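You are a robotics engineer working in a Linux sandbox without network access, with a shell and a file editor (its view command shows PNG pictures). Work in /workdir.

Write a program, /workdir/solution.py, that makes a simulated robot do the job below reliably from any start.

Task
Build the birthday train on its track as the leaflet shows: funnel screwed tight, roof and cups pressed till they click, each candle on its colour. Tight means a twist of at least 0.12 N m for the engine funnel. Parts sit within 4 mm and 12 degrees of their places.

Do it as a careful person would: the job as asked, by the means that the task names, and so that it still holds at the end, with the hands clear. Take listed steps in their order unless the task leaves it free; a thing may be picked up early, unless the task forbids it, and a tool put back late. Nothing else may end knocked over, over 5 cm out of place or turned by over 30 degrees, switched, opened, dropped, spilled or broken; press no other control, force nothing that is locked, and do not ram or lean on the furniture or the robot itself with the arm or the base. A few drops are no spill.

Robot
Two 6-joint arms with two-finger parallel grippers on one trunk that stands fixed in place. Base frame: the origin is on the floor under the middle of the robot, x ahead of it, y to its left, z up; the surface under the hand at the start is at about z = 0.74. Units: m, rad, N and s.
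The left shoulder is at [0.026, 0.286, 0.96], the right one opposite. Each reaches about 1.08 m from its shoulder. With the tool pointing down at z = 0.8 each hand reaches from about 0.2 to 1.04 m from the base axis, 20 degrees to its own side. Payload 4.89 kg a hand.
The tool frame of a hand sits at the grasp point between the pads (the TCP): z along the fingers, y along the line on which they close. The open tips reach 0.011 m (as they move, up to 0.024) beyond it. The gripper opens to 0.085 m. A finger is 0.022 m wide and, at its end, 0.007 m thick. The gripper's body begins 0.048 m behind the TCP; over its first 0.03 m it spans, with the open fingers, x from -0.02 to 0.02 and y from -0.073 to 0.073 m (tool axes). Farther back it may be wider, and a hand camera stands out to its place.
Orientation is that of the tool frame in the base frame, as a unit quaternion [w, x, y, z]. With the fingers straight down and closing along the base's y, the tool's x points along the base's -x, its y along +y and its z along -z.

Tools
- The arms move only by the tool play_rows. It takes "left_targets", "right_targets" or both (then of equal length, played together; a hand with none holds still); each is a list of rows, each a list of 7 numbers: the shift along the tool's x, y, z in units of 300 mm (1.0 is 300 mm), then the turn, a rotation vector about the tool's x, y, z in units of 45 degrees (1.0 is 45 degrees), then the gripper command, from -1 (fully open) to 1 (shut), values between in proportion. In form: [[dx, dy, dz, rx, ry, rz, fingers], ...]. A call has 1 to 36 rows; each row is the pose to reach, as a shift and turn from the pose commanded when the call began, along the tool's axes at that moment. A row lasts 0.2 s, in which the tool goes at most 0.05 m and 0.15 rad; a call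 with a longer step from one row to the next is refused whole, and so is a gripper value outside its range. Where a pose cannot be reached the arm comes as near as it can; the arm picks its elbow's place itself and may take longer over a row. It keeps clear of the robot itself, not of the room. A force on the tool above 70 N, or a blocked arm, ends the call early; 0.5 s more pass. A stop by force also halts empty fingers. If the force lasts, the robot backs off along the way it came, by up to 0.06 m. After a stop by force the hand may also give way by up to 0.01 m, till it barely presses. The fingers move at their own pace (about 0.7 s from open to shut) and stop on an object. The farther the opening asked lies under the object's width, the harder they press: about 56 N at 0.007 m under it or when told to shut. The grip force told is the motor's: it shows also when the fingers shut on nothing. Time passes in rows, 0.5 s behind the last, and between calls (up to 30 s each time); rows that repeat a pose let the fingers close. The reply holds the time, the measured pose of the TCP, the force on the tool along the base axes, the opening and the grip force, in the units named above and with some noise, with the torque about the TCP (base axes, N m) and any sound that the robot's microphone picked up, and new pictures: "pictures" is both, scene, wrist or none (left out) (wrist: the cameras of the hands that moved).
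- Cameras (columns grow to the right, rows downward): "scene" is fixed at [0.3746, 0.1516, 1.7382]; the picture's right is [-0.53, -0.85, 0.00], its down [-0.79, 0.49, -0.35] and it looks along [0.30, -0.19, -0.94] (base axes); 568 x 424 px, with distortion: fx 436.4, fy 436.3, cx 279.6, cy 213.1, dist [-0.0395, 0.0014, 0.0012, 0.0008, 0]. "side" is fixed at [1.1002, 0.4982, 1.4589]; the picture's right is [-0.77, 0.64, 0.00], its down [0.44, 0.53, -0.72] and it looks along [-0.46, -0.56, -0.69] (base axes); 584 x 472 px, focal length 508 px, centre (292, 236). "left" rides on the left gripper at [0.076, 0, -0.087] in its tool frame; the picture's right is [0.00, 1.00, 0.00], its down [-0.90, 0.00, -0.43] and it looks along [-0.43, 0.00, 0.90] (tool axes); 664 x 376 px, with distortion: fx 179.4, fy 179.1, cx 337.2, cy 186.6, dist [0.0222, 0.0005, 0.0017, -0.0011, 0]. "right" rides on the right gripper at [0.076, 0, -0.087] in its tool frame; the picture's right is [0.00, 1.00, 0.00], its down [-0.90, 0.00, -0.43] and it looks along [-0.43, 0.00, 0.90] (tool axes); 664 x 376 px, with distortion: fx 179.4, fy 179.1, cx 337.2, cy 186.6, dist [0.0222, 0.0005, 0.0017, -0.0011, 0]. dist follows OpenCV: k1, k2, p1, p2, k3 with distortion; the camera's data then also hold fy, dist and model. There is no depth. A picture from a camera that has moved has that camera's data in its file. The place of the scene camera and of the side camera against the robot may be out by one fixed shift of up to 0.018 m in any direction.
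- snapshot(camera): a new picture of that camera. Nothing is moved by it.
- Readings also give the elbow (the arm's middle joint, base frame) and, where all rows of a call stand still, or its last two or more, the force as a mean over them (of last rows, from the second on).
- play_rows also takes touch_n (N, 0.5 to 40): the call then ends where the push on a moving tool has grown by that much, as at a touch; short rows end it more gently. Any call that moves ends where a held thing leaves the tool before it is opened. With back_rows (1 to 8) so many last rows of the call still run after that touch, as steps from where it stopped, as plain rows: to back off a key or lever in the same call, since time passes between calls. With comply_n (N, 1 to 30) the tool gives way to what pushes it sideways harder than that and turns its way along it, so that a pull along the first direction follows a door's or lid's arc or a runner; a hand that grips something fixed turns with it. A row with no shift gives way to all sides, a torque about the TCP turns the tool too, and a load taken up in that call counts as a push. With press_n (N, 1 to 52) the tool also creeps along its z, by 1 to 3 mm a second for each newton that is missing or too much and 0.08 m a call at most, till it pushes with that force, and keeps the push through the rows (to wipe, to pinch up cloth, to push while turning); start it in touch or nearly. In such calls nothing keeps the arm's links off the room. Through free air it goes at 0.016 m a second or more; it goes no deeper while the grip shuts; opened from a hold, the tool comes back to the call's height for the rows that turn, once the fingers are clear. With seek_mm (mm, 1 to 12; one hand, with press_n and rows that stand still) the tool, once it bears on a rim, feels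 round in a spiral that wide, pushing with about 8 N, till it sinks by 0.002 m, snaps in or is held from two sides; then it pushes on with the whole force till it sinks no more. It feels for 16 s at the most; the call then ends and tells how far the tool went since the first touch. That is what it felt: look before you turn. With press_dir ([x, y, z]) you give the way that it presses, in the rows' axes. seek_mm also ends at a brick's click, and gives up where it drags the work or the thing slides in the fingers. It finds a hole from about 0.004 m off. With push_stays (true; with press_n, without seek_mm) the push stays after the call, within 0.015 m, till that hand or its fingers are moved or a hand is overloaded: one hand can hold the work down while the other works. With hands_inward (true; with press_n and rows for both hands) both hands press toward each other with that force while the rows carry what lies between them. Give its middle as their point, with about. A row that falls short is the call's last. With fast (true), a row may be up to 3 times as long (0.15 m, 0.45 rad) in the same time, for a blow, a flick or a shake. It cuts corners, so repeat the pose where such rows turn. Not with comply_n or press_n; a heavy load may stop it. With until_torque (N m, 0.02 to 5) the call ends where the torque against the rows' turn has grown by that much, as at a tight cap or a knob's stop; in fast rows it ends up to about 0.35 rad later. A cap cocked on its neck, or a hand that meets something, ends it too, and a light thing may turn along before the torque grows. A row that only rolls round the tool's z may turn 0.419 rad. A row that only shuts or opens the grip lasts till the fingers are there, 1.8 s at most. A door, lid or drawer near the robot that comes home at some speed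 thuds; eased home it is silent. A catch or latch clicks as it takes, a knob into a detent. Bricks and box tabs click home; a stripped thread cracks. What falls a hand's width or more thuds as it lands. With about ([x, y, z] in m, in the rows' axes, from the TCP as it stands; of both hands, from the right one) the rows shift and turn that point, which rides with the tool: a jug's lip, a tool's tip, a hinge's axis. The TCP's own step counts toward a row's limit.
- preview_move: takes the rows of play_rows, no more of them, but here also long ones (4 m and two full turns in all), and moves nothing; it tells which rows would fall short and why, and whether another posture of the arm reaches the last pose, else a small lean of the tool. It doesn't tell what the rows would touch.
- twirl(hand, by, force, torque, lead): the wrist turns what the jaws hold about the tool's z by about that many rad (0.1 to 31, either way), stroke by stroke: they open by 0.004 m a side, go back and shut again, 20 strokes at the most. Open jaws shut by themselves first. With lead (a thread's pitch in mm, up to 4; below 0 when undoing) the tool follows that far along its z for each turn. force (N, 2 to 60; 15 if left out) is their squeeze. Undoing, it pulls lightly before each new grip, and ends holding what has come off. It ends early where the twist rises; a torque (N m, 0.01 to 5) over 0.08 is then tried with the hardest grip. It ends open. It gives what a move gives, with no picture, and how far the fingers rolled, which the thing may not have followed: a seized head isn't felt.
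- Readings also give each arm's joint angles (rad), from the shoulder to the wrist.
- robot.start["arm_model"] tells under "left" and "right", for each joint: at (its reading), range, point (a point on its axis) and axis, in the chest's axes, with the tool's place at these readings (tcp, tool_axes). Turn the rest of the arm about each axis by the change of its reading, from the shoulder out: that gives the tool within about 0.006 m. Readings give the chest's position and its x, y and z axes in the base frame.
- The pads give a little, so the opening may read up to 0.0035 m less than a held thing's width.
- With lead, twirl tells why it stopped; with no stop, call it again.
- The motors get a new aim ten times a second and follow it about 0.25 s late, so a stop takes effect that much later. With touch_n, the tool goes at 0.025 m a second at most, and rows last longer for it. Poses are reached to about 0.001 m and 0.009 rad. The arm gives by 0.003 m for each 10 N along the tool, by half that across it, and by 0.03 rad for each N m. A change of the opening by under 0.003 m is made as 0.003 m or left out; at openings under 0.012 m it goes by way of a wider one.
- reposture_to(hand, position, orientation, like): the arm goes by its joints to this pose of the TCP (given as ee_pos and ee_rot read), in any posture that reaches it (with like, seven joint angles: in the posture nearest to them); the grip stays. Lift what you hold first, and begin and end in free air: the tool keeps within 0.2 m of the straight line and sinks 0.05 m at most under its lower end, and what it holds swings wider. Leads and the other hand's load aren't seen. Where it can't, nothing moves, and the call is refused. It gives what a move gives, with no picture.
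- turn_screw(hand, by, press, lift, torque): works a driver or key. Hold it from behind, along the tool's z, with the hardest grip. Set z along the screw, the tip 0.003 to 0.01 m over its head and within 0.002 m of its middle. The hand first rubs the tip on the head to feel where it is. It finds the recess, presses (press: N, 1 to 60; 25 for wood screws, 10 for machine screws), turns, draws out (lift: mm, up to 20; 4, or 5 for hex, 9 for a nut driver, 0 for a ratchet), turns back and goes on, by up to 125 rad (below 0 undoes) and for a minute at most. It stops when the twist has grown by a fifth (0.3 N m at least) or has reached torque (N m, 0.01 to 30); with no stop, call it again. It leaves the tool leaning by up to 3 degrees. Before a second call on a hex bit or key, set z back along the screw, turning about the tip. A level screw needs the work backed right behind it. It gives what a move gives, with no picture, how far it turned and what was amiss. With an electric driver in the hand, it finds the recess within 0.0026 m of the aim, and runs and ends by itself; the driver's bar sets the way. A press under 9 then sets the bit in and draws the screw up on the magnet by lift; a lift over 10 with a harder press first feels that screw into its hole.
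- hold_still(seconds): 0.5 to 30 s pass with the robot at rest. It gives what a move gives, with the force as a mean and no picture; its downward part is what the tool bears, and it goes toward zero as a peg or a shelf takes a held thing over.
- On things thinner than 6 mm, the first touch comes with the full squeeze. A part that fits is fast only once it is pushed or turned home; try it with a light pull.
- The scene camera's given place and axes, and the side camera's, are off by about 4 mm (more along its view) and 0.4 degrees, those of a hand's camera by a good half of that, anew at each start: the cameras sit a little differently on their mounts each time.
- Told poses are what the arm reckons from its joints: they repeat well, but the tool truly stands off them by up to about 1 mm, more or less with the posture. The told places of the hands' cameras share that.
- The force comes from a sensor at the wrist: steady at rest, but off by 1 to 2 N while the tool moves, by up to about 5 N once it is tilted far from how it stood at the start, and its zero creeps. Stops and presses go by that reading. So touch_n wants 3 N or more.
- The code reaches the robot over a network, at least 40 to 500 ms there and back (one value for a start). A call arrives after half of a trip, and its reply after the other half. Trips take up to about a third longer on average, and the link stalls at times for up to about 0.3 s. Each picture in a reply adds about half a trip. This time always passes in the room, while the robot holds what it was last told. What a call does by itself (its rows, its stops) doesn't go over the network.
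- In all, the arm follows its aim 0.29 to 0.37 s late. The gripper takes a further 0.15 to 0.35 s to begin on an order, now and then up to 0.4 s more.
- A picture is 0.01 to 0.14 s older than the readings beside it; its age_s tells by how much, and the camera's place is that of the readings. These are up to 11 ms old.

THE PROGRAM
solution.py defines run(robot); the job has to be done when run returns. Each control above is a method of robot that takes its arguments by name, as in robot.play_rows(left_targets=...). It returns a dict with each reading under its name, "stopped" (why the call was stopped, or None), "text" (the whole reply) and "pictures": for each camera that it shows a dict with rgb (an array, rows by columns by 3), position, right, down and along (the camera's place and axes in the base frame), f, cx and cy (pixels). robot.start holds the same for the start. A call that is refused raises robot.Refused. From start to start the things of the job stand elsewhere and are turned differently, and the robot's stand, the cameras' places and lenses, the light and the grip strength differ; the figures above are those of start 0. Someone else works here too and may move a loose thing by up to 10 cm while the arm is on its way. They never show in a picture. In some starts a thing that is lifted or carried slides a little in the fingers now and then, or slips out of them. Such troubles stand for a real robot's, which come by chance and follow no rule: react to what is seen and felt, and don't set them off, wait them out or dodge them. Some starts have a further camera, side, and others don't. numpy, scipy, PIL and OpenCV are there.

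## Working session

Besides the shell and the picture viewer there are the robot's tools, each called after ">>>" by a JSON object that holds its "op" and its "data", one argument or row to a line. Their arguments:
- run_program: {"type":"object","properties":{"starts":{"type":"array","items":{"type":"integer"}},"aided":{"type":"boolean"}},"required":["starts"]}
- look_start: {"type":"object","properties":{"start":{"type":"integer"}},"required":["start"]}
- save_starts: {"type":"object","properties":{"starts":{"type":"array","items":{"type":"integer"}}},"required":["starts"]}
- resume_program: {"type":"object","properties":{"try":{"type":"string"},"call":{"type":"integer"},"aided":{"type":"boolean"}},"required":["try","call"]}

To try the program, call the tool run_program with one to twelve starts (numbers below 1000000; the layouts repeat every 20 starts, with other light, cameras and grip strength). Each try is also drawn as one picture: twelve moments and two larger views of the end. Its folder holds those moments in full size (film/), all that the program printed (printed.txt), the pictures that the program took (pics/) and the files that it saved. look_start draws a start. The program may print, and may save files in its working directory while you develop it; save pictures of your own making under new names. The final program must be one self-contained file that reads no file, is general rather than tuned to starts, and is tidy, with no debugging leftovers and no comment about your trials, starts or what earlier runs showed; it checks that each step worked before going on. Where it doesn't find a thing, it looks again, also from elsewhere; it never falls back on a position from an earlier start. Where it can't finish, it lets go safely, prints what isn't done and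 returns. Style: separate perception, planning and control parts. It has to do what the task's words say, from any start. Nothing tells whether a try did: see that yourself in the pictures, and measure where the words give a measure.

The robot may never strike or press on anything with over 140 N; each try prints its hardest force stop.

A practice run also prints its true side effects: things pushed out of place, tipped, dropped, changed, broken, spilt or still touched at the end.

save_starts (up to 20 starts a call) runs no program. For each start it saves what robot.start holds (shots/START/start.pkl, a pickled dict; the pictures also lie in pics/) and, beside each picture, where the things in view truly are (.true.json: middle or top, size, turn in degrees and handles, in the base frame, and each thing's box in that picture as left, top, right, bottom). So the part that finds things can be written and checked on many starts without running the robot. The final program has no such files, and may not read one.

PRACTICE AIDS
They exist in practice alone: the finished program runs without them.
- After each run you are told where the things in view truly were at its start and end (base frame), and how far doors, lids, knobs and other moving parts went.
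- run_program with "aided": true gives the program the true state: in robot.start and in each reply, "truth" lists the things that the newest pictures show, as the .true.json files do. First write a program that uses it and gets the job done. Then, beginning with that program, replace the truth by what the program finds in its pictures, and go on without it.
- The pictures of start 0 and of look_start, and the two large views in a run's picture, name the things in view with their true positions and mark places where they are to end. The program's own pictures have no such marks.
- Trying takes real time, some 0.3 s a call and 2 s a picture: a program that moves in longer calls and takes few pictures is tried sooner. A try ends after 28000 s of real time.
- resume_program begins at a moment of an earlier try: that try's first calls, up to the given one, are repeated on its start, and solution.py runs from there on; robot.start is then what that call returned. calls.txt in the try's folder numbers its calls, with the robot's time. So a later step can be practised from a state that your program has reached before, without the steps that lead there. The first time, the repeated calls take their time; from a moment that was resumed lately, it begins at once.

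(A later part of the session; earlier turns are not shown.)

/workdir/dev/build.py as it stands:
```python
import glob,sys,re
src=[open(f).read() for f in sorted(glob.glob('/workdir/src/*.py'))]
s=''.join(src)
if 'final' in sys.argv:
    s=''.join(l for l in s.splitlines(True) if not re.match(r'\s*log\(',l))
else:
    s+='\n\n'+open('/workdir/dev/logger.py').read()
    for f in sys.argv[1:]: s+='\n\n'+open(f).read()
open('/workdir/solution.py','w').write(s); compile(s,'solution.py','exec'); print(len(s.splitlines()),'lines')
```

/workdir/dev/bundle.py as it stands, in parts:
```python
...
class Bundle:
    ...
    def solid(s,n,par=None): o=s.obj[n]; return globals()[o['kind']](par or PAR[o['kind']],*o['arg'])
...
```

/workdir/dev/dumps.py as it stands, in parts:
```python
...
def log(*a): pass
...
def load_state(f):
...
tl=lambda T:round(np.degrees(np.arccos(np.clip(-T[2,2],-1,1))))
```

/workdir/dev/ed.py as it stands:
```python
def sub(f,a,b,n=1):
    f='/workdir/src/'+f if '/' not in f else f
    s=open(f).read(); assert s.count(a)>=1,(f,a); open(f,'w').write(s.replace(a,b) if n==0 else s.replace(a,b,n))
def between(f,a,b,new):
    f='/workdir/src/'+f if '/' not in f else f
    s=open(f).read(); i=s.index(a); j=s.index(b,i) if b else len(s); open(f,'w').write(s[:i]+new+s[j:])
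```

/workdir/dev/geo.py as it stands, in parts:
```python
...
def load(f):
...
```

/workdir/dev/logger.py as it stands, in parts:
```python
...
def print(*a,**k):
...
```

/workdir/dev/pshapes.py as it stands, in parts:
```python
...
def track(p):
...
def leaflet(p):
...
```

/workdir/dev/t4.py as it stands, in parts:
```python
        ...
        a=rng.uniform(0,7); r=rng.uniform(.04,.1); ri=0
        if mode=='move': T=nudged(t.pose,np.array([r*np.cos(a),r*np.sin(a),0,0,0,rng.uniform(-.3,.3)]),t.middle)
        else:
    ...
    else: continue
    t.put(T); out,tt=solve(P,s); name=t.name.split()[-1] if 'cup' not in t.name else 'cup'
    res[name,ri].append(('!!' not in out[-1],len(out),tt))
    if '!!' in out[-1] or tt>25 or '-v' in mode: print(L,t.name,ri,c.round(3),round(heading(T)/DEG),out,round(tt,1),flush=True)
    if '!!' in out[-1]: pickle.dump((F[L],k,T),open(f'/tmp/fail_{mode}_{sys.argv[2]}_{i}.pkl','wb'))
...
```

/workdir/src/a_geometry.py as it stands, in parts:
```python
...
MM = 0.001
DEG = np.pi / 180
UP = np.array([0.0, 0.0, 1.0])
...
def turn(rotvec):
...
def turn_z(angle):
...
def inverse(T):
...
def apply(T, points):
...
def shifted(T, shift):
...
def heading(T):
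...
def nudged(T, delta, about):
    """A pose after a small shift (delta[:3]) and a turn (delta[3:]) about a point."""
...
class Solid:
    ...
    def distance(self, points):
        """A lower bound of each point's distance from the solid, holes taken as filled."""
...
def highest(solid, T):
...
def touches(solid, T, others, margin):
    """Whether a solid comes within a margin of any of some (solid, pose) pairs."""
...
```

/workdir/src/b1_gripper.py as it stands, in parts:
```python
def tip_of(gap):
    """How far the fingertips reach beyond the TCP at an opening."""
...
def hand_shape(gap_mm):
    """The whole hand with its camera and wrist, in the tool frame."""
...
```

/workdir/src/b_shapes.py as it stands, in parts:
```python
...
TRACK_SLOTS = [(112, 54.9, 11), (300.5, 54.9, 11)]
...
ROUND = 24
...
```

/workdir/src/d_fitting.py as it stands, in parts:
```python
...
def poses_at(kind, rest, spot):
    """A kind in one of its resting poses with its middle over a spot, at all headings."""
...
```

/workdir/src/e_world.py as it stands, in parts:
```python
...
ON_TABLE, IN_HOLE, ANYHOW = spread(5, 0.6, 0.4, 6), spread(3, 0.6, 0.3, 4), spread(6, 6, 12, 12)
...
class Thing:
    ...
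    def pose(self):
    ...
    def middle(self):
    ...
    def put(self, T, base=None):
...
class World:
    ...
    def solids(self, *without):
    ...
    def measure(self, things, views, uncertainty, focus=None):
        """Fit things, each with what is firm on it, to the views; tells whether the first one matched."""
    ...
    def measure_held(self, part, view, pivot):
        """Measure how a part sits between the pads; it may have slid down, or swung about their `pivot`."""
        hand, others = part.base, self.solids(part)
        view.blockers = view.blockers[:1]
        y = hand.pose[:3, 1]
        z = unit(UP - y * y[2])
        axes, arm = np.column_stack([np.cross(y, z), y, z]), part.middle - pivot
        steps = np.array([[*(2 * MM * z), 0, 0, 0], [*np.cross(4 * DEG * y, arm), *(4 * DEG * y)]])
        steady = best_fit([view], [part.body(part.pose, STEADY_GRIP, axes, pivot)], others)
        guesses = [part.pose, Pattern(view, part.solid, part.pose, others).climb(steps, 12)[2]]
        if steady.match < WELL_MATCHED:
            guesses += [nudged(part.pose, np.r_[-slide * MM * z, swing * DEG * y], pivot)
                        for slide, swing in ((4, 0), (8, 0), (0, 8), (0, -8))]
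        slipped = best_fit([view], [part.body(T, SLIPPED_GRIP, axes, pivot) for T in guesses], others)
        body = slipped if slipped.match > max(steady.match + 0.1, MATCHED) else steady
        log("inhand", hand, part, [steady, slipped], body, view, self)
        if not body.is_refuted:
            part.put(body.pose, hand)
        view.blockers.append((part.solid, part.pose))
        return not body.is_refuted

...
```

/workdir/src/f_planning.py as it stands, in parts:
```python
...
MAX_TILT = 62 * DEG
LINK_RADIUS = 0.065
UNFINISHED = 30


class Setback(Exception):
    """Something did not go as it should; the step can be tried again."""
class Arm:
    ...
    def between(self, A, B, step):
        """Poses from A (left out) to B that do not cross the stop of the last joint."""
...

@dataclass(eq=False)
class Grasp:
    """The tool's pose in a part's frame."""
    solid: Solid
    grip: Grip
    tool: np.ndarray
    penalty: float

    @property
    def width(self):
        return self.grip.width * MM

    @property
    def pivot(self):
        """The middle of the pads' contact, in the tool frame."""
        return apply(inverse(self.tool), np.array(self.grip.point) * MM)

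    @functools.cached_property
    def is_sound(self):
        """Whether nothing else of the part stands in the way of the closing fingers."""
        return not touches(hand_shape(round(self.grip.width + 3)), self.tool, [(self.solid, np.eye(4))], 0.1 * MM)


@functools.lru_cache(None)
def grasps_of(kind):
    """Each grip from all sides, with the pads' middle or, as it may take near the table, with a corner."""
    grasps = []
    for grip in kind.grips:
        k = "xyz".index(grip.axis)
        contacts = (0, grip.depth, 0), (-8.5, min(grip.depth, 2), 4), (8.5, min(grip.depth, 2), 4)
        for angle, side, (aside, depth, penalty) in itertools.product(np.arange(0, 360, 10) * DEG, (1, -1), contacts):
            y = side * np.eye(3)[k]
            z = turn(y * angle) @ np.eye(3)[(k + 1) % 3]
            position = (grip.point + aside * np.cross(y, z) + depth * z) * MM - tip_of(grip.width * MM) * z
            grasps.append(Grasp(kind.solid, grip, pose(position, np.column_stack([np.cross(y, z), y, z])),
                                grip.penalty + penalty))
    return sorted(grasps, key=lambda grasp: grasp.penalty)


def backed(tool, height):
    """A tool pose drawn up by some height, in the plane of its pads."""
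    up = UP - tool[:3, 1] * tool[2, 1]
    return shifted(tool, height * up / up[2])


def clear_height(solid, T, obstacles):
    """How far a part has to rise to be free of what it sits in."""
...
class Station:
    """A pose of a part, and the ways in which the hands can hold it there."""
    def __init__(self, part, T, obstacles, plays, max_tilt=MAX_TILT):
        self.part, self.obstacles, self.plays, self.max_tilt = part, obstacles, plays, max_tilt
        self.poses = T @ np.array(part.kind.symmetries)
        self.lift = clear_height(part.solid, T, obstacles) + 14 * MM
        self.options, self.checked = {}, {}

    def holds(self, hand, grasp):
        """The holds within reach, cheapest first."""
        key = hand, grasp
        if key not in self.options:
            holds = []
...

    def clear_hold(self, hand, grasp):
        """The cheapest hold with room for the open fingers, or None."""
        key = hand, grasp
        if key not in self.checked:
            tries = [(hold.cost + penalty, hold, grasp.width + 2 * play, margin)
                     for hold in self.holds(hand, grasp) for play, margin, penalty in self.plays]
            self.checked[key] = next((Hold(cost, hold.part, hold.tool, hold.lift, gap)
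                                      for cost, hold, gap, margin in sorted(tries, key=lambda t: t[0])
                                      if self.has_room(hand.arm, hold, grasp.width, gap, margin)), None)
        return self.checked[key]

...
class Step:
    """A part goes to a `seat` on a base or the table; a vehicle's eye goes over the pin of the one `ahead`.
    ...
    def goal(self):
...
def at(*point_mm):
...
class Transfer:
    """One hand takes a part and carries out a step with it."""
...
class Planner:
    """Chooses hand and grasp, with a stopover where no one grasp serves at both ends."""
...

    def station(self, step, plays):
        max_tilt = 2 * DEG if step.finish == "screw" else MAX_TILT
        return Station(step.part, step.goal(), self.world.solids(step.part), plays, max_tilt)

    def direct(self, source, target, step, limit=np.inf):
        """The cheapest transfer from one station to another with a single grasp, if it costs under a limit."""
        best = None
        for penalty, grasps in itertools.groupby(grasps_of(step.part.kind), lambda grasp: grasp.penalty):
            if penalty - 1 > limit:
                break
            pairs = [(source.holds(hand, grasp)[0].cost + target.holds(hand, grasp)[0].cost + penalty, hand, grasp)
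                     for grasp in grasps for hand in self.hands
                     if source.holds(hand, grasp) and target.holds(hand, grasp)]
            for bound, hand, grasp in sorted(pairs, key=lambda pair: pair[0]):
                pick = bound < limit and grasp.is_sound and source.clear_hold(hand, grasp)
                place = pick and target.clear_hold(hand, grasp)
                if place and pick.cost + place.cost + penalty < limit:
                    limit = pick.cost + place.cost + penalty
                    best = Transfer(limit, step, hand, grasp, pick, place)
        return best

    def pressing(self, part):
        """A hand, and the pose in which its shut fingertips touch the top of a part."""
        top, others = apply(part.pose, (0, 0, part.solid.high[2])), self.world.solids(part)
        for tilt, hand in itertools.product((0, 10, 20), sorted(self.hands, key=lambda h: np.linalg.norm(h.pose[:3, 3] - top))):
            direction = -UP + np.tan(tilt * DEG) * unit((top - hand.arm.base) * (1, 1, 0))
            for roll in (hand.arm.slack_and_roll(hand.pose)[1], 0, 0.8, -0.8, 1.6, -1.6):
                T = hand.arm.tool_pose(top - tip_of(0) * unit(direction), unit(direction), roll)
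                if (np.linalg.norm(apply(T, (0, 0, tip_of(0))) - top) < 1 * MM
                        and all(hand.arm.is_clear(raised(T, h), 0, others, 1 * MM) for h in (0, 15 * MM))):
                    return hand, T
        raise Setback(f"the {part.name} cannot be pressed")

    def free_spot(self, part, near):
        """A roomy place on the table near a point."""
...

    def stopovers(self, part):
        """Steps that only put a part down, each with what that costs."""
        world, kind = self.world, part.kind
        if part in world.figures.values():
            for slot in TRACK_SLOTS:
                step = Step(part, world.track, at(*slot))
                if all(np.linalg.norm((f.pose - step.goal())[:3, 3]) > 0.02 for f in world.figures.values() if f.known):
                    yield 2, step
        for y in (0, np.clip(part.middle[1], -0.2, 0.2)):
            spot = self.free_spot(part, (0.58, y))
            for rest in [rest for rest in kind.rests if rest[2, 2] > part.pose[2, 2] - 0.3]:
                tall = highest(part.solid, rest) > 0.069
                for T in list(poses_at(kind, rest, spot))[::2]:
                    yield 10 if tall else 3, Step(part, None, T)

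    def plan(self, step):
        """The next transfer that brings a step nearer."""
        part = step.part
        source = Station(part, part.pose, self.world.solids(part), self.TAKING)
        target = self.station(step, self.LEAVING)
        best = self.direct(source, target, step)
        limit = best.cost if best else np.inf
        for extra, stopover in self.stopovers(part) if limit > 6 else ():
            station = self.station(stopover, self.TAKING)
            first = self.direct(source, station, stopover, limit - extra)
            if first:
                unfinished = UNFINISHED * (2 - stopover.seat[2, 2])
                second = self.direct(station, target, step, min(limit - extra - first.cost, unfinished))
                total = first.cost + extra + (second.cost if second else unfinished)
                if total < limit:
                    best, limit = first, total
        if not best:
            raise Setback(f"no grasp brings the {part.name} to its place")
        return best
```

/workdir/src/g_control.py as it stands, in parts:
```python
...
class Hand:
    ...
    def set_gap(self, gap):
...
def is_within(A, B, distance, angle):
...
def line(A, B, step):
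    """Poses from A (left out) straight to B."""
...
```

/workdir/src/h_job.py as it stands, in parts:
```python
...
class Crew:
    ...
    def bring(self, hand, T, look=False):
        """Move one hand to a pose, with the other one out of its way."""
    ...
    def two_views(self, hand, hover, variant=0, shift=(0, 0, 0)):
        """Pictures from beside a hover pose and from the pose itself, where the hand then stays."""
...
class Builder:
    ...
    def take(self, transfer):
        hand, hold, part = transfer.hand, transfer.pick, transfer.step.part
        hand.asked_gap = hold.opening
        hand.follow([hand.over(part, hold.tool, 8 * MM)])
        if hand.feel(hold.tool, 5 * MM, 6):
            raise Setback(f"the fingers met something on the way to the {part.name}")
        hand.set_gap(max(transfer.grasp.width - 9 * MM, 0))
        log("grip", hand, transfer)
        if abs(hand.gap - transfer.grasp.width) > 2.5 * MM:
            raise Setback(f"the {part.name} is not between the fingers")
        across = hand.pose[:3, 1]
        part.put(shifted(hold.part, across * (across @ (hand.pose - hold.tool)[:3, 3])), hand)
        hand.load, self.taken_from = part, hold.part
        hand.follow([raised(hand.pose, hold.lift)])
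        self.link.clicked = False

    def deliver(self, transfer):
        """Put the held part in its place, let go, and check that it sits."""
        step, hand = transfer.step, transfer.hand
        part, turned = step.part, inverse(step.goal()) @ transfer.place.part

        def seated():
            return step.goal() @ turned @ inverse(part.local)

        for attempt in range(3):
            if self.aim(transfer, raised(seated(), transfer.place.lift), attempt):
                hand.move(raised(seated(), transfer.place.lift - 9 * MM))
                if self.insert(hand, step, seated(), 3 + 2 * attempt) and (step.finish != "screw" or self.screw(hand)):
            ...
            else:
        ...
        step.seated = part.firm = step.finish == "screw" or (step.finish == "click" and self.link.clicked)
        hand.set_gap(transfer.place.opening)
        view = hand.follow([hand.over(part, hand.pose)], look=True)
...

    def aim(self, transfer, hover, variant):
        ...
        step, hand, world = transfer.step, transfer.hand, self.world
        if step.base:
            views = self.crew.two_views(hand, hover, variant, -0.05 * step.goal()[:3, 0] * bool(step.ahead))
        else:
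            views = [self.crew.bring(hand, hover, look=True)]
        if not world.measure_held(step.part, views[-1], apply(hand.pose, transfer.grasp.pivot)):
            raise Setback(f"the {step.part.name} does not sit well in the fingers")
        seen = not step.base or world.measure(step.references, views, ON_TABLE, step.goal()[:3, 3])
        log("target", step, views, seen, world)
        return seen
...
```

```bash
cd /workdir; export OMP_NUM_THREADS=1; cat > dev/q2.py <<'E'
exec(open('/workdir/dev/dumps.py').read())
F={}
for f in sorted([min(glob.glob(d+'/state*.pkl'),key=lambda f:int(f.split('state')[1][:-4])) for d in glob.glob('runs/01[5-9]_start*')+glob.glob('runs/02*_start*') if glob.glob(d+'/state[23][0-9].pkl')]): F[int(f.split('start')[1].split('/')[0])%20]=f
print(sorted(F))
im=np.full((900,1200,3),255,np.uint8); im2=im.copy(); R=[]
for L in sorted(F):
    w,N,H,steps=load_state(F[L])
    for t in w.things:
        if t.base or t in (w.track,w.leaflet): continue
        c=t.middle; r=min(np.linalg.norm((c-h.arm.base)[:2]) for h in H)
        cl={o.name:o.solid.distance(apply(inverse(o.pose)@t.pose,t.solid.outline)).min() for o in w.things if o is not t and not o.base}
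        k=min(cl,key=cl.get); l=apply(inverse(w.leaflet.pose),c)
        R.append((L,t.name,r,cl[k],k,cl['leaflet'],c,l))
        col=(0,0,255) if t in (w.chassis,w.cab,w.boiler,w.roof,w.funnel) else (255,0,0) if 'wagon' in t.name else (0,160,0) if 'cup' in t.name else (0,0,0)
        cv2.circle(im,(int(600-c[1]*1000),int(1200-c[0]*1000)),4,col,-1)
    P=apply(w.leaflet.pose,np.array([(0,0,0),(.434,0,0)])); cv2.line(im,*[(int(600-p[1]*1000),int(1200-p[0]*1000)) for p in P],(150,150,150),1)
    P=apply(w.track.pose,np.array([(0,0,0),(.46,0,0)])); cv2.line(im,*[(int(600-p[1]*1000),int(1200-p[0]*1000)) for p in P],(0,150,250),1)
cv2.imwrite('view/a.png',im)
for key,rev in((2,1),(3,0),(5,0)):
    print(key)
    for r in sorted(R,key=lambda r:r[key],reverse=bool(rev))[:9]: print('  ',r[0],r[1],'r %.3f clear %.3f %s leaf %.3f'%r[2:6],r[6][:2].round(3),r[7][:2].round(3))
E
python dev/q2.py
```

```text
[0, 2, 3, 4, 5, 6, 7, 8, 9, 10, 11, 12, 13, 14, 15, 16, 17, 18, 19]
2
   14 pink wagon r 1.022 clear 0.085 leaflet leaf 0.085 [ 1.082 -0.407] [0.555 0.1  ]
   6 funnel r 0.988 clear 0.050 leaflet leaf 0.050 [1.028 0.221] [-0.067  0.045]
   18 cab r 0.950 clear 0.015 leaflet leaf 0.015 [0.982 0.192] [-0.038  0.108]
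   17 boiler r 0.938 clear 0.043 leaflet leaf 0.043 [0.991 0.306] [-0.08   0.062]
   18 funnel r 0.924 clear 0.058 roof leaf 0.135 [0.977 0.306] [-0.152  0.117]
   0 cab r 0.921 clear 0.025 leaflet leaf 0.025 [0.954 0.199] [-0.044  0.095]
   8 figure rack r 0.921 clear 0.033 track leaf 0.053 [0.965 0.25 ] [-0.123  0.031]
   12 cab r 0.908 clear 0.065 leaflet leaf 0.065 [0.937 0.184] [-0.09   0.015]
   19 roof r 0.906 clear 0.100 figure rack leaf 0.113 [0.964 0.362] [-0.142  0.064]
3
   9 boiler r 0.668 clear 0.008 roof leaf 0.208 [0.717 0.302] [-0.242 -0.147]
   0 boiler r 0.613 clear 0.013 roof leaf 0.139 [0.654 0.27 ] [-0.16 -0.19]
   18 cab r 0.950 clear 0.015 leaflet leaf 0.015 [0.982 0.192] [-0.038  0.108]
   6 figure rack r 0.902 clear 0.016 boiler leaf 0.030 [0.931 0.19 ] [-0.045 -0.054]
   10 teal wagon r 0.480 clear 0.017 purple wagon leaf 0.338 [0.445 0.134] [ 0.027 -0.415]
   19 figure rack r 0.768 clear 0.018 track leaf 0.053 [0.817 0.289] [-0.063 -0.08 ]
   17 purple wagon r 0.636 clear 0.019 roof leaf 0.185 [0.682 0.286] [-0.046 -0.246]
   9 roof r 0.689 clear 0.019 boiler leaf 0.138 [0.722 0.229] [-0.168 -0.144]
   2 figure rack r 0.722 clear 0.020 boiler leaf 0.090 [0.748 0.199] [-0.148 -0.141]
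5
   18 cab r 0.950 clear 0.015 leaflet leaf 0.015 [0.982 0.192] [-0.038  0.108]
   11 figure rack r 0.824 clear 0.021 leaflet leaf 0.021 [0.875 0.295] [-0.018 -0.045]
   4 cup 4 r 0.883 clear 0.021 leaflet leaf 0.021 [ 0.931 -0.277] [ 0.473 -0.003]
   0 cab r 0.921 clear 0.025 leaflet leaf 0.025 [0.954 0.199] [-0.044  0.095]
   9 candle rack r 0.709 clear 0.025 leaflet leaf 0.025 [ 0.769 -0.416] [ 0.477 -0.111]
   6 figure rack r 0.902 clear 0.016 boiler leaf 0.030 [0.931 0.19 ] [-0.045 -0.054]
   17 boiler r 0.938 clear 0.043 leaflet leaf 0.043 [0.991 0.306] [-0.08   0.062]
   7 cup 4 r 0.867 clear 0.046 leaflet leaf 0.046 [ 0.925 -0.368] [0.498 0.059]
   13 figure rack r 0.709 clear 0.034 boiler leaf 0.047 [0.767 0.371] [-0.059 -0.092]
```

View /workdir/view/a.png

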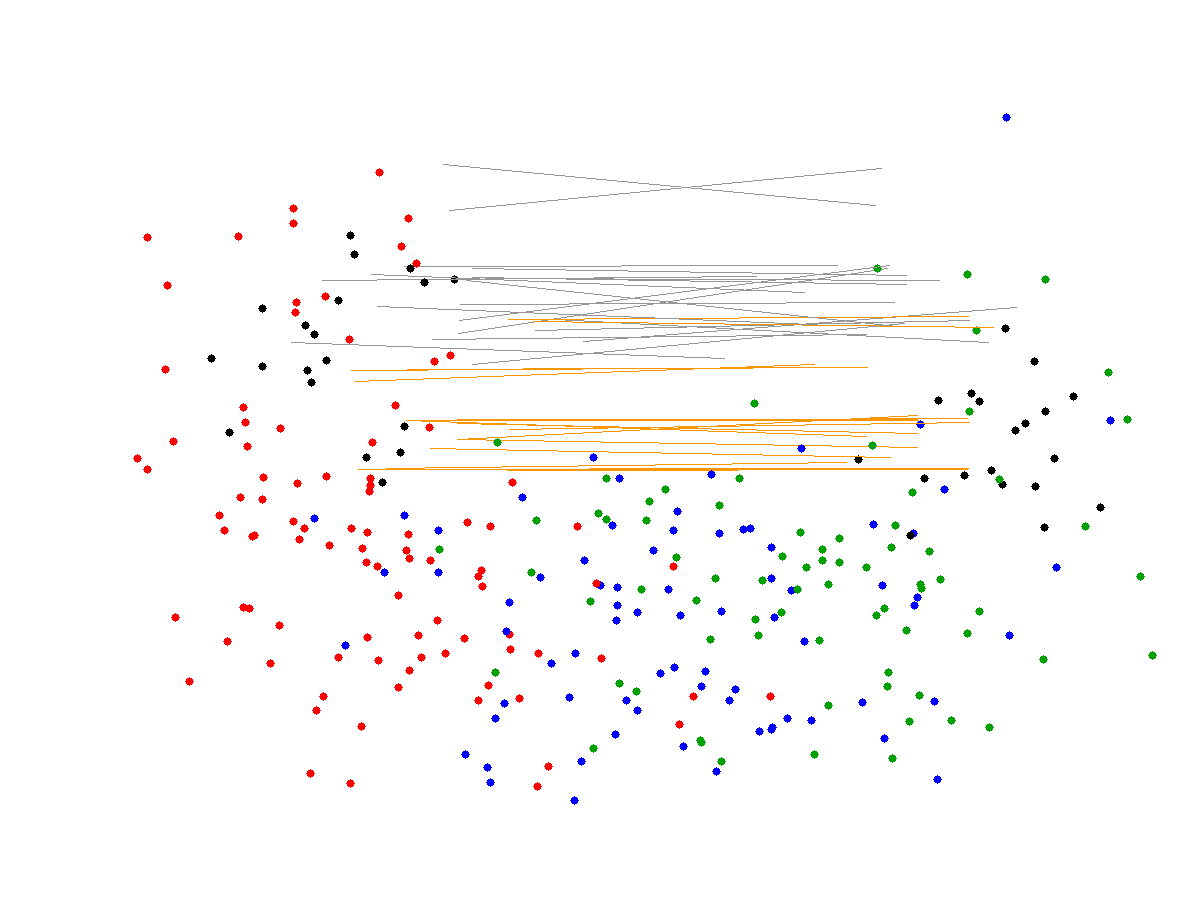

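View /workdir/runs/018_start18/pics/000_side.png

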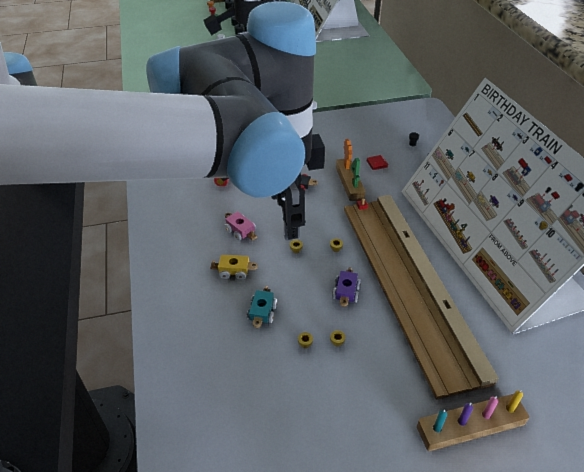

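```bash
cd /workdir; export OMP_NUM_THREADS=1; cp -r src old/v18; cat > dev/e1.py <<'E'
exec(open('/workdir/dev/ed.py').read())
between('f_planning.py','@dataclass(eq=False)\nclass Grasp','def backed(','''@dataclass(eq=False)
class Grasp:
    """The tool's pose in a part's frame. A `skew` grasp serves only to get a part out of a tight spot."""
    solid: Solid
    grip: Grip
    tool: np.ndarray
    penalty: float
    skew: np.ndarray

    @property
    def width(self):
        angle = np.linalg.norm(self.skew)
        return self.grip.width * MM / np.cos(angle) + PAD_WIDTH * np.tan(angle)

    @property
    def pivot(self):
        """The middle of the pads' contact, in the tool frame."""
        return apply(inverse(self.tool), np.array(self.grip.point) * MM)

    @functools.cached_property
    def is_sound(self):
        """Whether nothing else of the part stands in the way of the closing fingers."""
        return not touches(hand_shape(round(self.width / MM) + 3), self.tool, [(self.solid, np.eye(4))], 0.1 * MM)


@functools.lru_cache(None)
def grasps_of(kind):
    """Each grip from all sides: with the pads' middle, with a corner as it may take near the table, or skew."""
    grasps = []
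    for grip in kind.grips:
        k, point = "xyz".index(grip.axis), np.array(grip.point) * MM
        ways = [(0, grip.depth, np.zeros(3), 0)] + [(aside, min(grip.depth, 2), np.zeros(3), 4) for aside in (-8.5, 8.5)]
        for yaw, lean in itertools.product((0,) if kind.turns == ROUND else (0, -16, 16, -32, 32), (0, -10, 10)):
            if (yaw or lean) and grip.penalty < 2:
                skew = (yaw * UP + lean * np.eye(3)[1 - k]) * DEG
                ways.append((0, grip.depth, skew, SKEW_PENALTY + abs(yaw) / 4 + abs(lean) / 2))
        for angle, side, (aside, depth, skew, penalty) in itertools.product(np.arange(0, 360, 10) * DEG, (1, -1), ways):
            y = side * np.eye(3)[k]
            z = turn(y * angle) @ np.eye(3)[(k + 1) % 3]
            position = point + (aside * np.cross(y, z) + depth * z) * MM - tip_of(grip.width * MM) * z
            tool = nudged(pose(position, np.column_stack([np.cross(y, z), y, z])), np.r_[0, 0, 0, skew], point)
            grasps.append(Grasp(kind.solid, grip, tool, grip.penalty + penalty, skew))
    return sorted(grasps, key=lambda grasp: grasp.penalty)


''')
sub('f_planning.py','UNFINISHED = 30\n','PAD_WIDTH = 0.022\nSKEW_PENALTY = 15\n')
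between('f_planning.py','    def station(self, step, plays)','    def pressing','''    def station(self, step, plays):
        max_tilt = 2 * DEG if step.finish == "screw" else MAX_TILT
        return Station(step.part, step.goal(), self.world.solids(step.part), plays, max_tilt)

    def direct(self, source, target, step, limit):
        """The cheapest transfer from one station to another with a single grasp, if it costs under a limit."""
        best = None
        for penalty, grasps in itertools.groupby(grasps_of(step.part.kind), lambda grasp: grasp.penalty):
            if penalty - 1 > limit or (penalty > SKEW_PENALTY and step.base):
                break
            pairs = [(source.holds(hand, grasp)[0].cost + target.holds(hand, grasp)[0].cost + penalty, hand, grasp)
                     for grasp in grasps for hand in self.hands
                     if source.may_hold(hand, grasp) and target.may_hold(hand, grasp)]
            for bound, hand, grasp in sorted(pairs, key=lambda pair: pair[0]):
                pick = bound < limit and grasp.is_sound and source.clear_hold(hand, grasp)
                place = pick and target.clear_hold(hand, grasp)
                if place and pick.cost + place.cost + penalty < limit:
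                    limit = pick.cost + place.cost + penalty
                    best = Transfer(limit, step, hand, grasp, pick, place)
        return best

''')
sub('f_planning.py','    def clear_hold(self, hand, grasp):','''    def may_hold(self, hand, grasp):
        return self.checked.get((hand, grasp), True) and self.holds(hand, grasp)

    def clear_hold(self, hand, grasp):''')
between('f_planning.py','    def stopovers(self, part)',None,'''    def stopovers(self, part):
        """Steps that only put a part down, the upright ones first, each with what that costs."""
        world, kind = self.world, part.kind
        if part in world.figures.values():
            seats = [(world.track, at(*slot)) for slot in TRACK_SLOTS]
            seats += [(rack, at(*hole)) for rack, (contents, holes) in world.racks.items()
                      if part in contents and rack.known for hole in holes]
            for base, seat in seats:
                step = Step(part, base, seat)
                if all(np.linalg.norm((f.pose - step.goal())[:3, 3]) > 0.02 for f in world.figures.values() if f.known):
                    yield 2 if base is world.track else 8, step
        spots = {tuple(self.free_spot(part, (0.58, y))) for y in (0, np.clip(part.middle[1], -0.2, 0.2))}
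        for rest in sorted(kind.rests, key=lambda rest: -rest[2, 2]):
            height = highest(part.solid, rest)
            if rest[2, 2] > part.pose[2, 2] - 0.5 and height < 0.075:
                for spot in sorted(spots):
                    for T in list(poses_at(kind, rest, spot))[::2]:
                        yield 10 if height > 0.069 else 3, Step(part, None, T)

    def plan(self, step):
        """The first transfer of the cheapest chain that carries out a step."""
        part = step.part
        target = self.station(step, self.LEAVING)
        stopovers = functools.cache(lambda: [(*pair, self.station(pair[1], self.TAKING)) for pair in self.stopovers(part)])

        def chain(source, least_upright, limit):
            best = self.direct(source, target, step, limit)
            limit = best.cost if best else limit
            for extra, stopover, station in stopovers() if limit > 6 else ():
                upright = stopover.seat[2, 2]
                first = upright > least_upright and self.direct(source, station, stopover, limit - extra)
                rest = first and chain(station, upright + 0.1, limit - extra - first.cost)
                if rest:
                    first.cost = limit = first.cost + extra + rest.cost
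                    best = first
            return best

        source = Station(part, part.pose, self.world.solids(part), self.TAKING)
        for limit in (SKEW_PENALTY, 3 * SKEW_PENALTY, np.inf):
            transfer = chain(source, -2, limit)
            if transfer:
                return transfer
        raise Setback(f"no grasp brings the {part.name} to its place")
''')
sub('f_planning.py','''        self.lift = clear_height(part.solid, T, obstacles) + 14 * MM
        self.options, self.checked = {}, {}
''','''        self.options, self.checked = {}, {}

    @functools.cached_property
    def lift(self):
        return clear_height(self.part.solid, self.poses[0], self.obstacles) + 14 * MM
''')
sub('h_job.py','''        hand.set_gap(max(transfer.grasp.width - 9 * MM, 0))
        log("grip", hand, transfer)
        if abs(hand.gap - transfer.grasp.width) > 2.5 * MM:''','''        width = transfer.grasp.grip.width * MM
        hand.set_gap(max(width - 9 * MM, 0))
        log("grip", hand, transfer)
        if not width - 2.5 * MM < hand.gap < transfer.grasp.width + 2.5 * MM:''')
sub('h_job.py','''        if step.base:
            views = self.crew.two_views(hand, hover, variant, -0.05 * step.goal()[:3, 0] * bool(step.ahead))
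        else:
            views = [self.crew.bring(hand, hover, look=True)]
        if not world.measure_held(step.part, views[-1], apply(hand.pose, transfer.grasp.pivot)):
            raise Setback(f"the {step.part.name} does not sit well in the fingers")
        seen = not step.base or world.measure(step.references, views, ON_TABLE, step.goal()[:3, 3])
''','''        if not step.base:
            world.measure_held(step.part, self.crew.bring(hand, hover, look=True), transfer.grasp.pivot)
            return True
        views = self.crew.two_views(hand, hover, variant, -0.05 * step.goal()[:3, 0] * bool(step.ahead))
        if not world.measure_held(step.part, views[-1], transfer.grasp.pivot):
            raise Setback(f"the {step.part.name} does not sit well in the fingers")
        seen = world.measure(step.references, views, ON_TABLE, step.goal()[:3, 3])
''')
sub('e_world.py','''        hand, others = part.base, self.solids(part)
''','''        hand, others = part.base, self.solids(part)
        pivot = apply(hand.pose, pivot)
''')
sub('/workdir/dev/t4.py',"        if mode=='move': T=","""        if mode=='any':
            side=rng.choice([-1,1]); c=apply(w.leaflet.pose,(.217+side*(.217+rng.uniform(.02,.16)),rng.uniform(-.08,.16),0))
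            if t.base: t=t.base
            T=pose((0,0,.74),turn_z(a if t not in w.racks else heading(t.pose)+rng.uniform(-.4,.4))); T=shifted(T,(c-apply(T,t.solid.centre))*(1,1,0))
            if min(np.linalg.norm((c-h.arm.base)[:2]) for h in H)>1.03 or touches(t.solid,T,[(o.solid,o.pose) for o in w.things if o is not t and o.base is not t],.015): continue
            break
        elif mode=='move': T=""")
E
python dev/e1.py; python dev/build.py; cat dev/lib2.py | head -12; python -V; cat > dev/q3.py <<'E'
exec(open('/workdir/dev/dumps.py').read())
w,N,H,steps=load_state('runs/018_start18/state36.pkl'); P=Planner(w,H); t0=time.time()
p=P.plan(steps[1]); print(p.cost,p.grasp.skew/DEG,p.grasp.penalty,tl(p.pick.tool),p.pick.tool.round(2),p.pick.opening,tl(p.place.tool),time.time()-t0)
E
python dev/q3.py
```

```text
2130 lines
import sys,glob,pickle,time; sys.path.insert(0,'/workdir/dev')
for f in sorted(glob.glob('/workdir/src/*.py')):
    exec(compile(open(f).read(),f,'exec'))
from geo import load,tile,ortho
from truth import truth
np.set_printoptions(suppress=True,linewidth=200,precision=4)
def camT(p):
    R=np.column_stack([p['right'],p['down'],p['along']]); u,_,vt=np.linalg.svd(R); return pose(p['position'],u@vt)
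def oldview(f,hand):
    p=load(f); v=View(p,camT(p))
    v.blockers=[(finger_shapes(round(p[h+'_gap']*1000),4 if h==hand else 3),pose(*p[h+'_pose'])) for h in('left','right')]
    v.name=f; return v
Python 3.13.15
28.27965307533669 [10.  0.  0.] 20.0 14 [[ 0.35  0.93  0.1   0.98]
 [ 0.92 -0.33 -0.22  0.19]
 [-0.17  0.17 -0.97  0.78]
 [ 0.    0.    0.    1.  ]] 0.04440369837970156 14 1.1695644855499268
```

```bash
cd /workdir; export OMP_NUM_THREADS=1; sed -i "s/    t.put(T); out,tt=solve(P,s); name=t.name.split()\[-1\]/    t.put(T); out,tt=solve(P,s); t=s.part; name=t.name.split()[-1]/; s/if '!!' in out\[-1\] or tt>25 or '-v' in mode: print(L,t.name,ri,c.round(3)/if '!!' in out[-1] or tt>25 or '-v' in mode: print(i,L,t.name,ri,apply(inverse(w.leaflet.pose),c)[:2].round(3),c.round(3)/" dev/t4.py; (timeout 570 python dev/t4.py any 1 130 0 1 2 3 4 5 9 13 17 18 > /tmp/mc2.txt 2>&1 &) ; timeout 570 python -u dev/t4.py fall 11 60 0 1 2 3 4 5 9 13 17 18 > /tmp/mc1.txt 2>&1; cat /tmp/mc1.txt; echo; cat /tmp/mc2.txt
```

```text
6 16 cup 1 3 [ 0.08 -0.24] [0.656 0.058 0.749] 107 ['!!'] 6.7
9 9 sun 1 [-0.184 -0.067] [0.798 0.247 0.744] 36 ['!!'] 1.5
16 12 cup 1 3 [ 0.296 -0.244] [ 0.676 -0.2    0.749] 175 ['!!'] 5.2
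18 16 number 1 [ 0.089 -0.048] [0.848 0.05  0.744] 7 ['!!'] 1.9
19 5 sun 1 [-0.051 -0.042] [0.881 0.18  0.744] -173 ['!!'] 1.6
27 6 pink candle 1 [ 0.53 -0.16] [ 0.881 -0.393  0.746] -93 ['!!'] 0.6
28 8 number 2 [-0.065  0.001] [0.933 0.192 0.744] 13 ['!!'] 0.3
29 5 sun 1 [-0.03  -0.068] [0.855 0.158 0.744] 7 ['!!'] 1.8
36 13 cup 1 3 [ 0.298 -0.184] [0.663 0.018 0.749] 17 ['!!'] 5.8
38 14 number 2 [ 0.088 -0.052] [0.976 0.073 0.744] -5 ['!!'] 0.2
39 4 sun 1 [-0.105 -0.094] [0.839 0.301 0.744] 104 ['!!'] 0.7
48 9 number 2 [-0.165  0.017] [0.883 0.229 0.744] 4 ['!!'] 1.7
49 9 sun 1 [-0.128 -0.041] [0.826 0.192 0.744] 96 ['!!'] 1.7
52 16 boiler 5 [-0.168 -0.244] [0.651 0.305 0.756] -136 ['ly33p0:41/40', 'ly33p0:40/50', 'ly33p0:0/0'] 27.0
58 9 number 2 [-0.13  -0.012] [0.855 0.194 0.744] 70 ['!!'] 0.3
59 14 sun 1 [ 0.042 -0.162] [0.87  0.129 0.744] 36 ['!!'] 2.0
('boiler', np.int64(2)) n 2 ok 2 transfers 2.5 cpu 2.0 max 3.1
('boiler', np.int64(3)) n 1 ok 1 transfers 1.0 cpu 0.6 max 0.6
('boiler', np.int64(4)) n 1 ok 1 transfers 2.0 cpu 1.7 max 1.7
('boiler', np.int64(5)) n 2 ok 2 transfers 3.0 cpu 17.7 max 27.0
('cab', np.int64(1)) n 4 ok 4 transfers 1.5 cpu 1.5 max 1.9
('cab', np.int64(2)) n 2 ok 2 transfers 2.0 cpu 3.8 max 4.0
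('candle', np.int64(1)) n 5 ok 4 transfers 1.2 cpu 2.1 max 3.8
('chassis', np.int64(1)) n 3 ok 3 transfers 2.7 cpu 2.2 max 2.8
('chassis', np.int64(2)) n 3 ok 3 transfers 2.3 cpu 2.0 max 3.4
('cup', np.int64(1)) n 1 ok 1 transfers 2.0 cpu 7.3 max 7.3
('cup', np.int64(2)) n 2 ok 2 transfers 3.0 cpu 12.5 max 12.6
('cup', np.int64(3)) n 3 ok 0 transfers 1.0 cpu 5.9 max 6.7
('funnel', np.int64(1)) n 3 ok 3 transfers 2.0 cpu 3.6 max 4.1
('funnel', np.int64(2)) n 3 ok 3 transfers 3.0 cpu 9.1 max 9.6
('number', np.int64(1)) n 1 ok 0 transfers 1.0 cpu 1.9 max 1.9
('number', np.int64(2)) n 4 ok 0 transfers 1.0 cpu 0.6 max 1.7
('roof', np.int64(1)) n 5 ok 5 transfers 1.2 cpu 1.1 max 1.8
('roof', np.int64(2)) n 1 ok 1 transfers 2.0 cpu 5.1 max 5.1
('sun', np.int64(1)) n 6 ok 0 transfers 1.0 cpu 1.5 max 2.0
('wagon', np.int64(1)) n 2 ok 2 transfers 1.5 cpu 2.8 max 3.2
('wagon', np.int64(2)) n 1 ok 1 transfers 2.0 cpu 1.3 max 1.3
('wagon', np.int64(3)) n 3 ok 3 transfers 2.0 cpu 6.1 max 6.5

8 16 number 0 [-0.08   0.128] [1.023 0.22  0.742] 60 ['!!'] 0.3
18 5 number 0 [-0.141  0.096] [1.02  0.267 0.745] 56 ['!!'] 0.1
28 18 number 0 [0.567 0.12 ] [ 1.069 -0.406  0.732] 75 ['!!'] 0.1
38 6 number 0 [-0.132  0.074] [1.05  0.289 0.746] 91 ['!!'] 0.1
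48 17 number 0 [-0.136  0.144] [1.076 0.358 0.743] 108 ['!!'] 0.1
78 4 number 0 [-0.086  0.085] [1.018 0.282 0.744] 85 ['!!'] 0.1
88 11 number 0 [0.588 0.078] [ 1.002 -0.309  0.733] 84 ['!!'] 0.1
108 18 number 0 [0.584 0.114] [ 1.066 -0.424  0.732] 86 ['!!'] 0.1
128 14 number 0 [-0.123  0.001] [1.048 0.279 0.743] 80 ['!!'] 0.1
('boiler', 0) n 13 ok 13 transfers 1.2 cpu 0.1 max 0.5
('cab', 0) n 13 ok 13 transfers 1.2 cpu 0.1 max 0.7
('candle', 0) n 13 ok 13 transfers 1.0 cpu 0.1 max 0.3
('chassis', 0) n 13 ok 13 transfers 1.2 cpu 0.1 max 0.2
('cup', 0) n 13 ok 13 transfers 1.2 cpu 0.5 max 1.0
('funnel', 0) n 13 ok 13 transfers 1.5 cpu 0.2 max 0.5
('number', 0) n 13 ok 4 transfers 1.0 cpu 0.1 max 0.3
('roof', 0) n 13 ok 13 transfers 1.1 cpu 0.1 max 0.6
('sun', 0) n 13 ok 13 transfers 1.0 cpu 0.1 max 0.3
('wagon', 0) n 13 ok 13 transfers 1.3 cpu 0.1 max 0.3
```

```bash
cd /workdir; python - <<'E'
import cv2,glob,pickle
d=pickle.load(open(glob.glob('runs/018_start19/d000_leaf*')[0],'rb'))
im=cv2.imdecode(d['views'][0]['pic']['png'],1)[...,::-1]
cv2.imwrite('view/a.png',cv2.resize(im[0:230,60:560],None,fx=3,fy=3,interpolation=cv2.INTER_CUBIC))
E
ls view pics | head -50
```

```text
pics:

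view:
a.png
b.png
c.png
scene0.png
scene1.png
scene2.png
scene3.png
side0.png
side1.png
side2.png
side3.png
```

View /workdir/view/a.png

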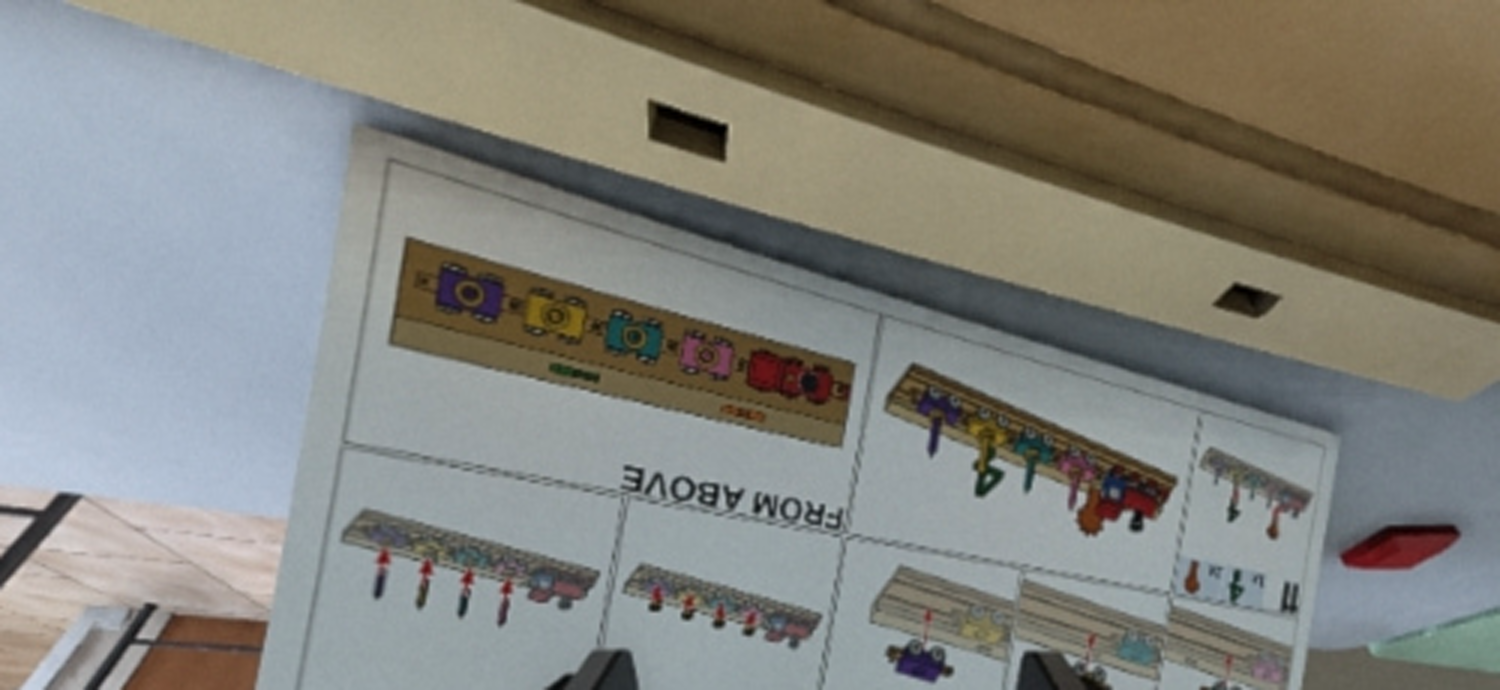

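```bash
cd /workdir; export OMP_NUM_THREADS=1; cat > dev/e1.py <<'E'
exec(open('/workdir/dev/ed.py').read())
between('f_planning.py','@dataclass(eq=False)\nclass Grasp','def backed(','''class Grasp:
    """The tool's pose in a part's frame.

    A skew grasp gets a part out of a tight spot; the pads then turn it into the `settled` grasp.
    """

    def __init__(self, solid, grip, tool, penalty):
        self.solid, self.grip, self.tool, self.penalty = solid, grip, tool, penalty
        self.width, self.settled = grip.width * MM, self

    def skewed(self, yaw, lean):
        spin = (yaw * UP + lean * np.cross(self.tool[:3, 1], UP)) * DEG
        tool = nudged(self.tool, np.r_[0, 0, 0, spin], np.array(self.grip.point) * MM)
        grasp = Grasp(self.solid, self.grip, tool, self.penalty + SKEW_PENALTY + abs(yaw) / 4 + lean ** 2 / 25)
        angle = np.linalg.norm(spin)
        grasp.width, grasp.settled = self.width / np.cos(angle) + PAD_WIDTH * np.tan(angle), self
        return grasp

    @property
    def pivot(self):
        """The middle of the pads' contact, in the tool frame."""
        return apply(inverse(self.tool), np.array(self.grip.point) * MM)

    @functools.cached_property
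    def is_sound(self):
        """Whether nothing else of the part stands in the way of the closing fingers."""
        return not touches(hand_shape(round(self.width / MM) + 3), self.tool, [(self.solid, np.eye(4))], 0.1 * MM)


@functools.lru_cache(None)
def grasps_of(kind):
    """Each grip from all sides: with the pads' middle, with a corner as it may take near the table, or skew."""
    grasps = []
    skews = list(itertools.product((0,) if kind.turns == ROUND else (0, -16, 16, -32, 32), (0, -10, 10, -18, 18)))[1:]
    for grip, angle, side in itertools.product(kind.grips, np.arange(0, 360, 10) * DEG, (1, -1)):
        k = "xyz".index(grip.axis)
        y = side * np.eye(3)[k]
        z = turn(y * angle) @ np.eye(3)[(k + 1) % 3]
        axes = np.column_stack([np.cross(y, z), y, z])
        for aside, depth, penalty in (-8.5, min(grip.depth, 2), 4), (8.5, min(grip.depth, 2), 4), (0, grip.depth, 0):
            position = (grip.point + axes @ (aside, 0, depth)) * MM - tip_of(grip.width * MM) * z
            grasps.append(Grasp(kind.solid, grip, pose(position, axes), grip.penalty + penalty))
        if grip.penalty < 2:
            grasps += [grasps[-1].skewed(*skew) for skew in skews]
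    return sorted(grasps, key=lambda grasp: grasp.penalty)


''')
between('f_planning.py','    def direct(self','    def pressing','''    def direct(self, source, target, step, limit, skew):
        """The cheapest transfer from one station to another with a single grasp, if it costs under a limit."""
        best = None
        for penalty, grasps in itertools.groupby(grasps_of(step.part.kind), lambda grasp: grasp.penalty):
            if penalty - 1 > limit or (penalty > SKEW_PENALTY and not skew):
                break
            pairs = [(source.least_cost(hand, grasp) + target.least_cost(hand, grasp.settled) + penalty, hand, grasp)
                     for grasp in grasps for hand in self.hands if source.least_cost(hand, grasp) < limit]
            for bound, hand, grasp in sorted(pairs, key=lambda pair: pair[0]):
                pick = bound < limit and grasp.is_sound and source.clear_hold(hand, grasp)
                place = pick and target.clear_hold(hand, grasp.settled)
                if place and pick.cost + place.cost + penalty < limit:
                    limit = pick.cost + place.cost + penalty
                    best = Transfer(limit, step, hand, grasp.settled, pick, place)
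        return best

''')
between('f_planning.py','    def may_hold','    def clear_hold','''    def least_cost(self, hand, grasp):
        """A lower bound, as far as is known yet, of what holding with a grasp costs."""
        hold = self.checked.get((hand, grasp), next(iter(self.holds(hand, grasp)), None))
        return hold.cost if hold else np.inf

''')
between('f_planning.py','        def chain(source',None,'''        def chain(source, least_upright, limit):
            skew = source is start
            best = self.direct(source, target, step, limit, skew and part.kind.grips[0].width < THIN)
            limit = best.cost if best else limit
            for extra, stopover, station in stopovers() if limit > 6 else ():
                upright = stopover.seat[2, 2]
                first = upright > least_upright and self.direct(source, station, stopover, limit - extra, skew)
                rest = first and chain(station, upright + 0.1, limit - extra - first.cost)
                if rest:
                    first.cost = limit = first.cost + extra + rest.cost
                    best = first
            return best

        start = Station(part, part.pose, self.world.solids(part), self.TAKING)
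        for most in (SKEW_PENALTY, 3 * SKEW_PENALTY, np.inf):
            transfer = chain(start, -2, most)
            if transfer:
                return transfer
        raise Setback(f"no grasp brings the {part.name} to its place")
''')
sub('f_planning.py','SKEW_PENALTY = 15\n','SKEW_PENALTY = 15\nTHIN = 10\n')
between('h_job.py','        width = transfer.grasp.grip.width * MM','        hand.load, self.taken_from','''        hand.set_gap(max(transfer.grasp.width - 9 * MM, 0))
        log("grip", hand, transfer)
        held = hold.tool @ inverse(transfer.grasp.tool)
        widest = transfer.grasp.width if is_within(held, hold.part, np.inf, 1 * DEG) else hold.opening - 6 * MM
        if not transfer.grasp.width - 2.5 * MM < hand.gap < widest + 2.5 * MM:
            raise Setback(f"the {part.name} is not between the fingers")
        across = hand.pose[:3, 1]
        part.put(shifted(held, across * (across @ (hand.pose - hold.tool)[:3, 3])), hand)
''')
sub('h_job.py','hand.set_gap(transfer.place.opening)','hand.set_gap(max(transfer.place.opening, hand.gap + 4 * MM))')
E
python dev/e1.py; python dev/build.py; python dev/q3.py; (timeout 570 python dev/t4.py any 1 40 17 17 17 1 2  > /tmp/mc2.txt 2>&1 &) ; timeout 500 python dev/t4.py plain 0 0; cat /tmp/mc2.txt
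```

```text
2136 lines
0 3 ['cab ly34p0:20/20', 'number ly8p0:30/30']
2 1 []
3 1 ['number ly8p0:20/20']
4 1 ['pink candle ry12p0:10/10', 'number ly8p0:20/20']
5 1 ['number ly8p0:0/0>ry8p0:0/0', 'sun ly8p0:10/10']
6 2 ['cab ly34p0:10/10', 'funnel ly26p0:20/20>ly26p0:0/0', 'roof ly42p1:10/10', 'number ly8p4:40/40>rx48p2:20/20', 'sun lx49p2:20/20']
7 1 ['number ly8p0:20/20']
8 1 ['pink candle ry12p0:10/10', 'number ly8p0:20/20']
9 1 ['number ly8p0:30/30']
10 1 []
11 1 ['number ly8p0:0/0>ry8p0:30/30']
12 1 []
13 1 []
14 2 ['roof ly42p1:10/10', 'pink wagon ry47p0:30/30>ry47p0:0/0', 'number ly8p0:50/50>rx48p2:10/10', 'sun lx49p2:30/30']
15 1 ['teal wagon lx56p3:10/10']
16 1 ['number ly8p0:10/10']
17 1 ['boiler lx64p2:10/10>ly33p0:0/0', 'purple wagon ry34p2:10/10', 'number ly8p0:10/10']
18 2 ['cab ly34p0:14/10>ly34p0:0/0', 'funnel ly26p4:0/0', 'number ry8p0:10/10']
19 1 ['number ly8p0:20/20']
35 14 number 0 [0.561 0.09 ] [ 1.072 -0.411  0.733] 113 ['!!'] 0.2
37 12 number 0 [-0.084  0.134] [1.056 0.178 0.744] 49 ['!!'] 0.2
('boiler', 0) n 8 ok 8 transfers 1.5 cpu 0.2 max 0.3
('cab', 0) n 8 ok 8 transfers 1.1 cpu 0.1 max 0.5
('number', 0) n 24 ok 22 transfers 1.1 cpu 0.1 max 0.5Traceback (most recent call last):
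  File "/workdir/dev/q3.py", line 3, in <module>
    p=P.plan(steps[1]); print(p.cost,p.grasp.skew/DEG,p.grasp.penalty,tl(p.pick.tool),p.pick.tool.round(2),p.pick.opening,tl(p.place.tool),time.time()-t0)
                                     ^^^^^^^^^^^^
AttributeError: 'Grasp' object has no attribute 'skew'. Did you mean: 'skewed'?
```

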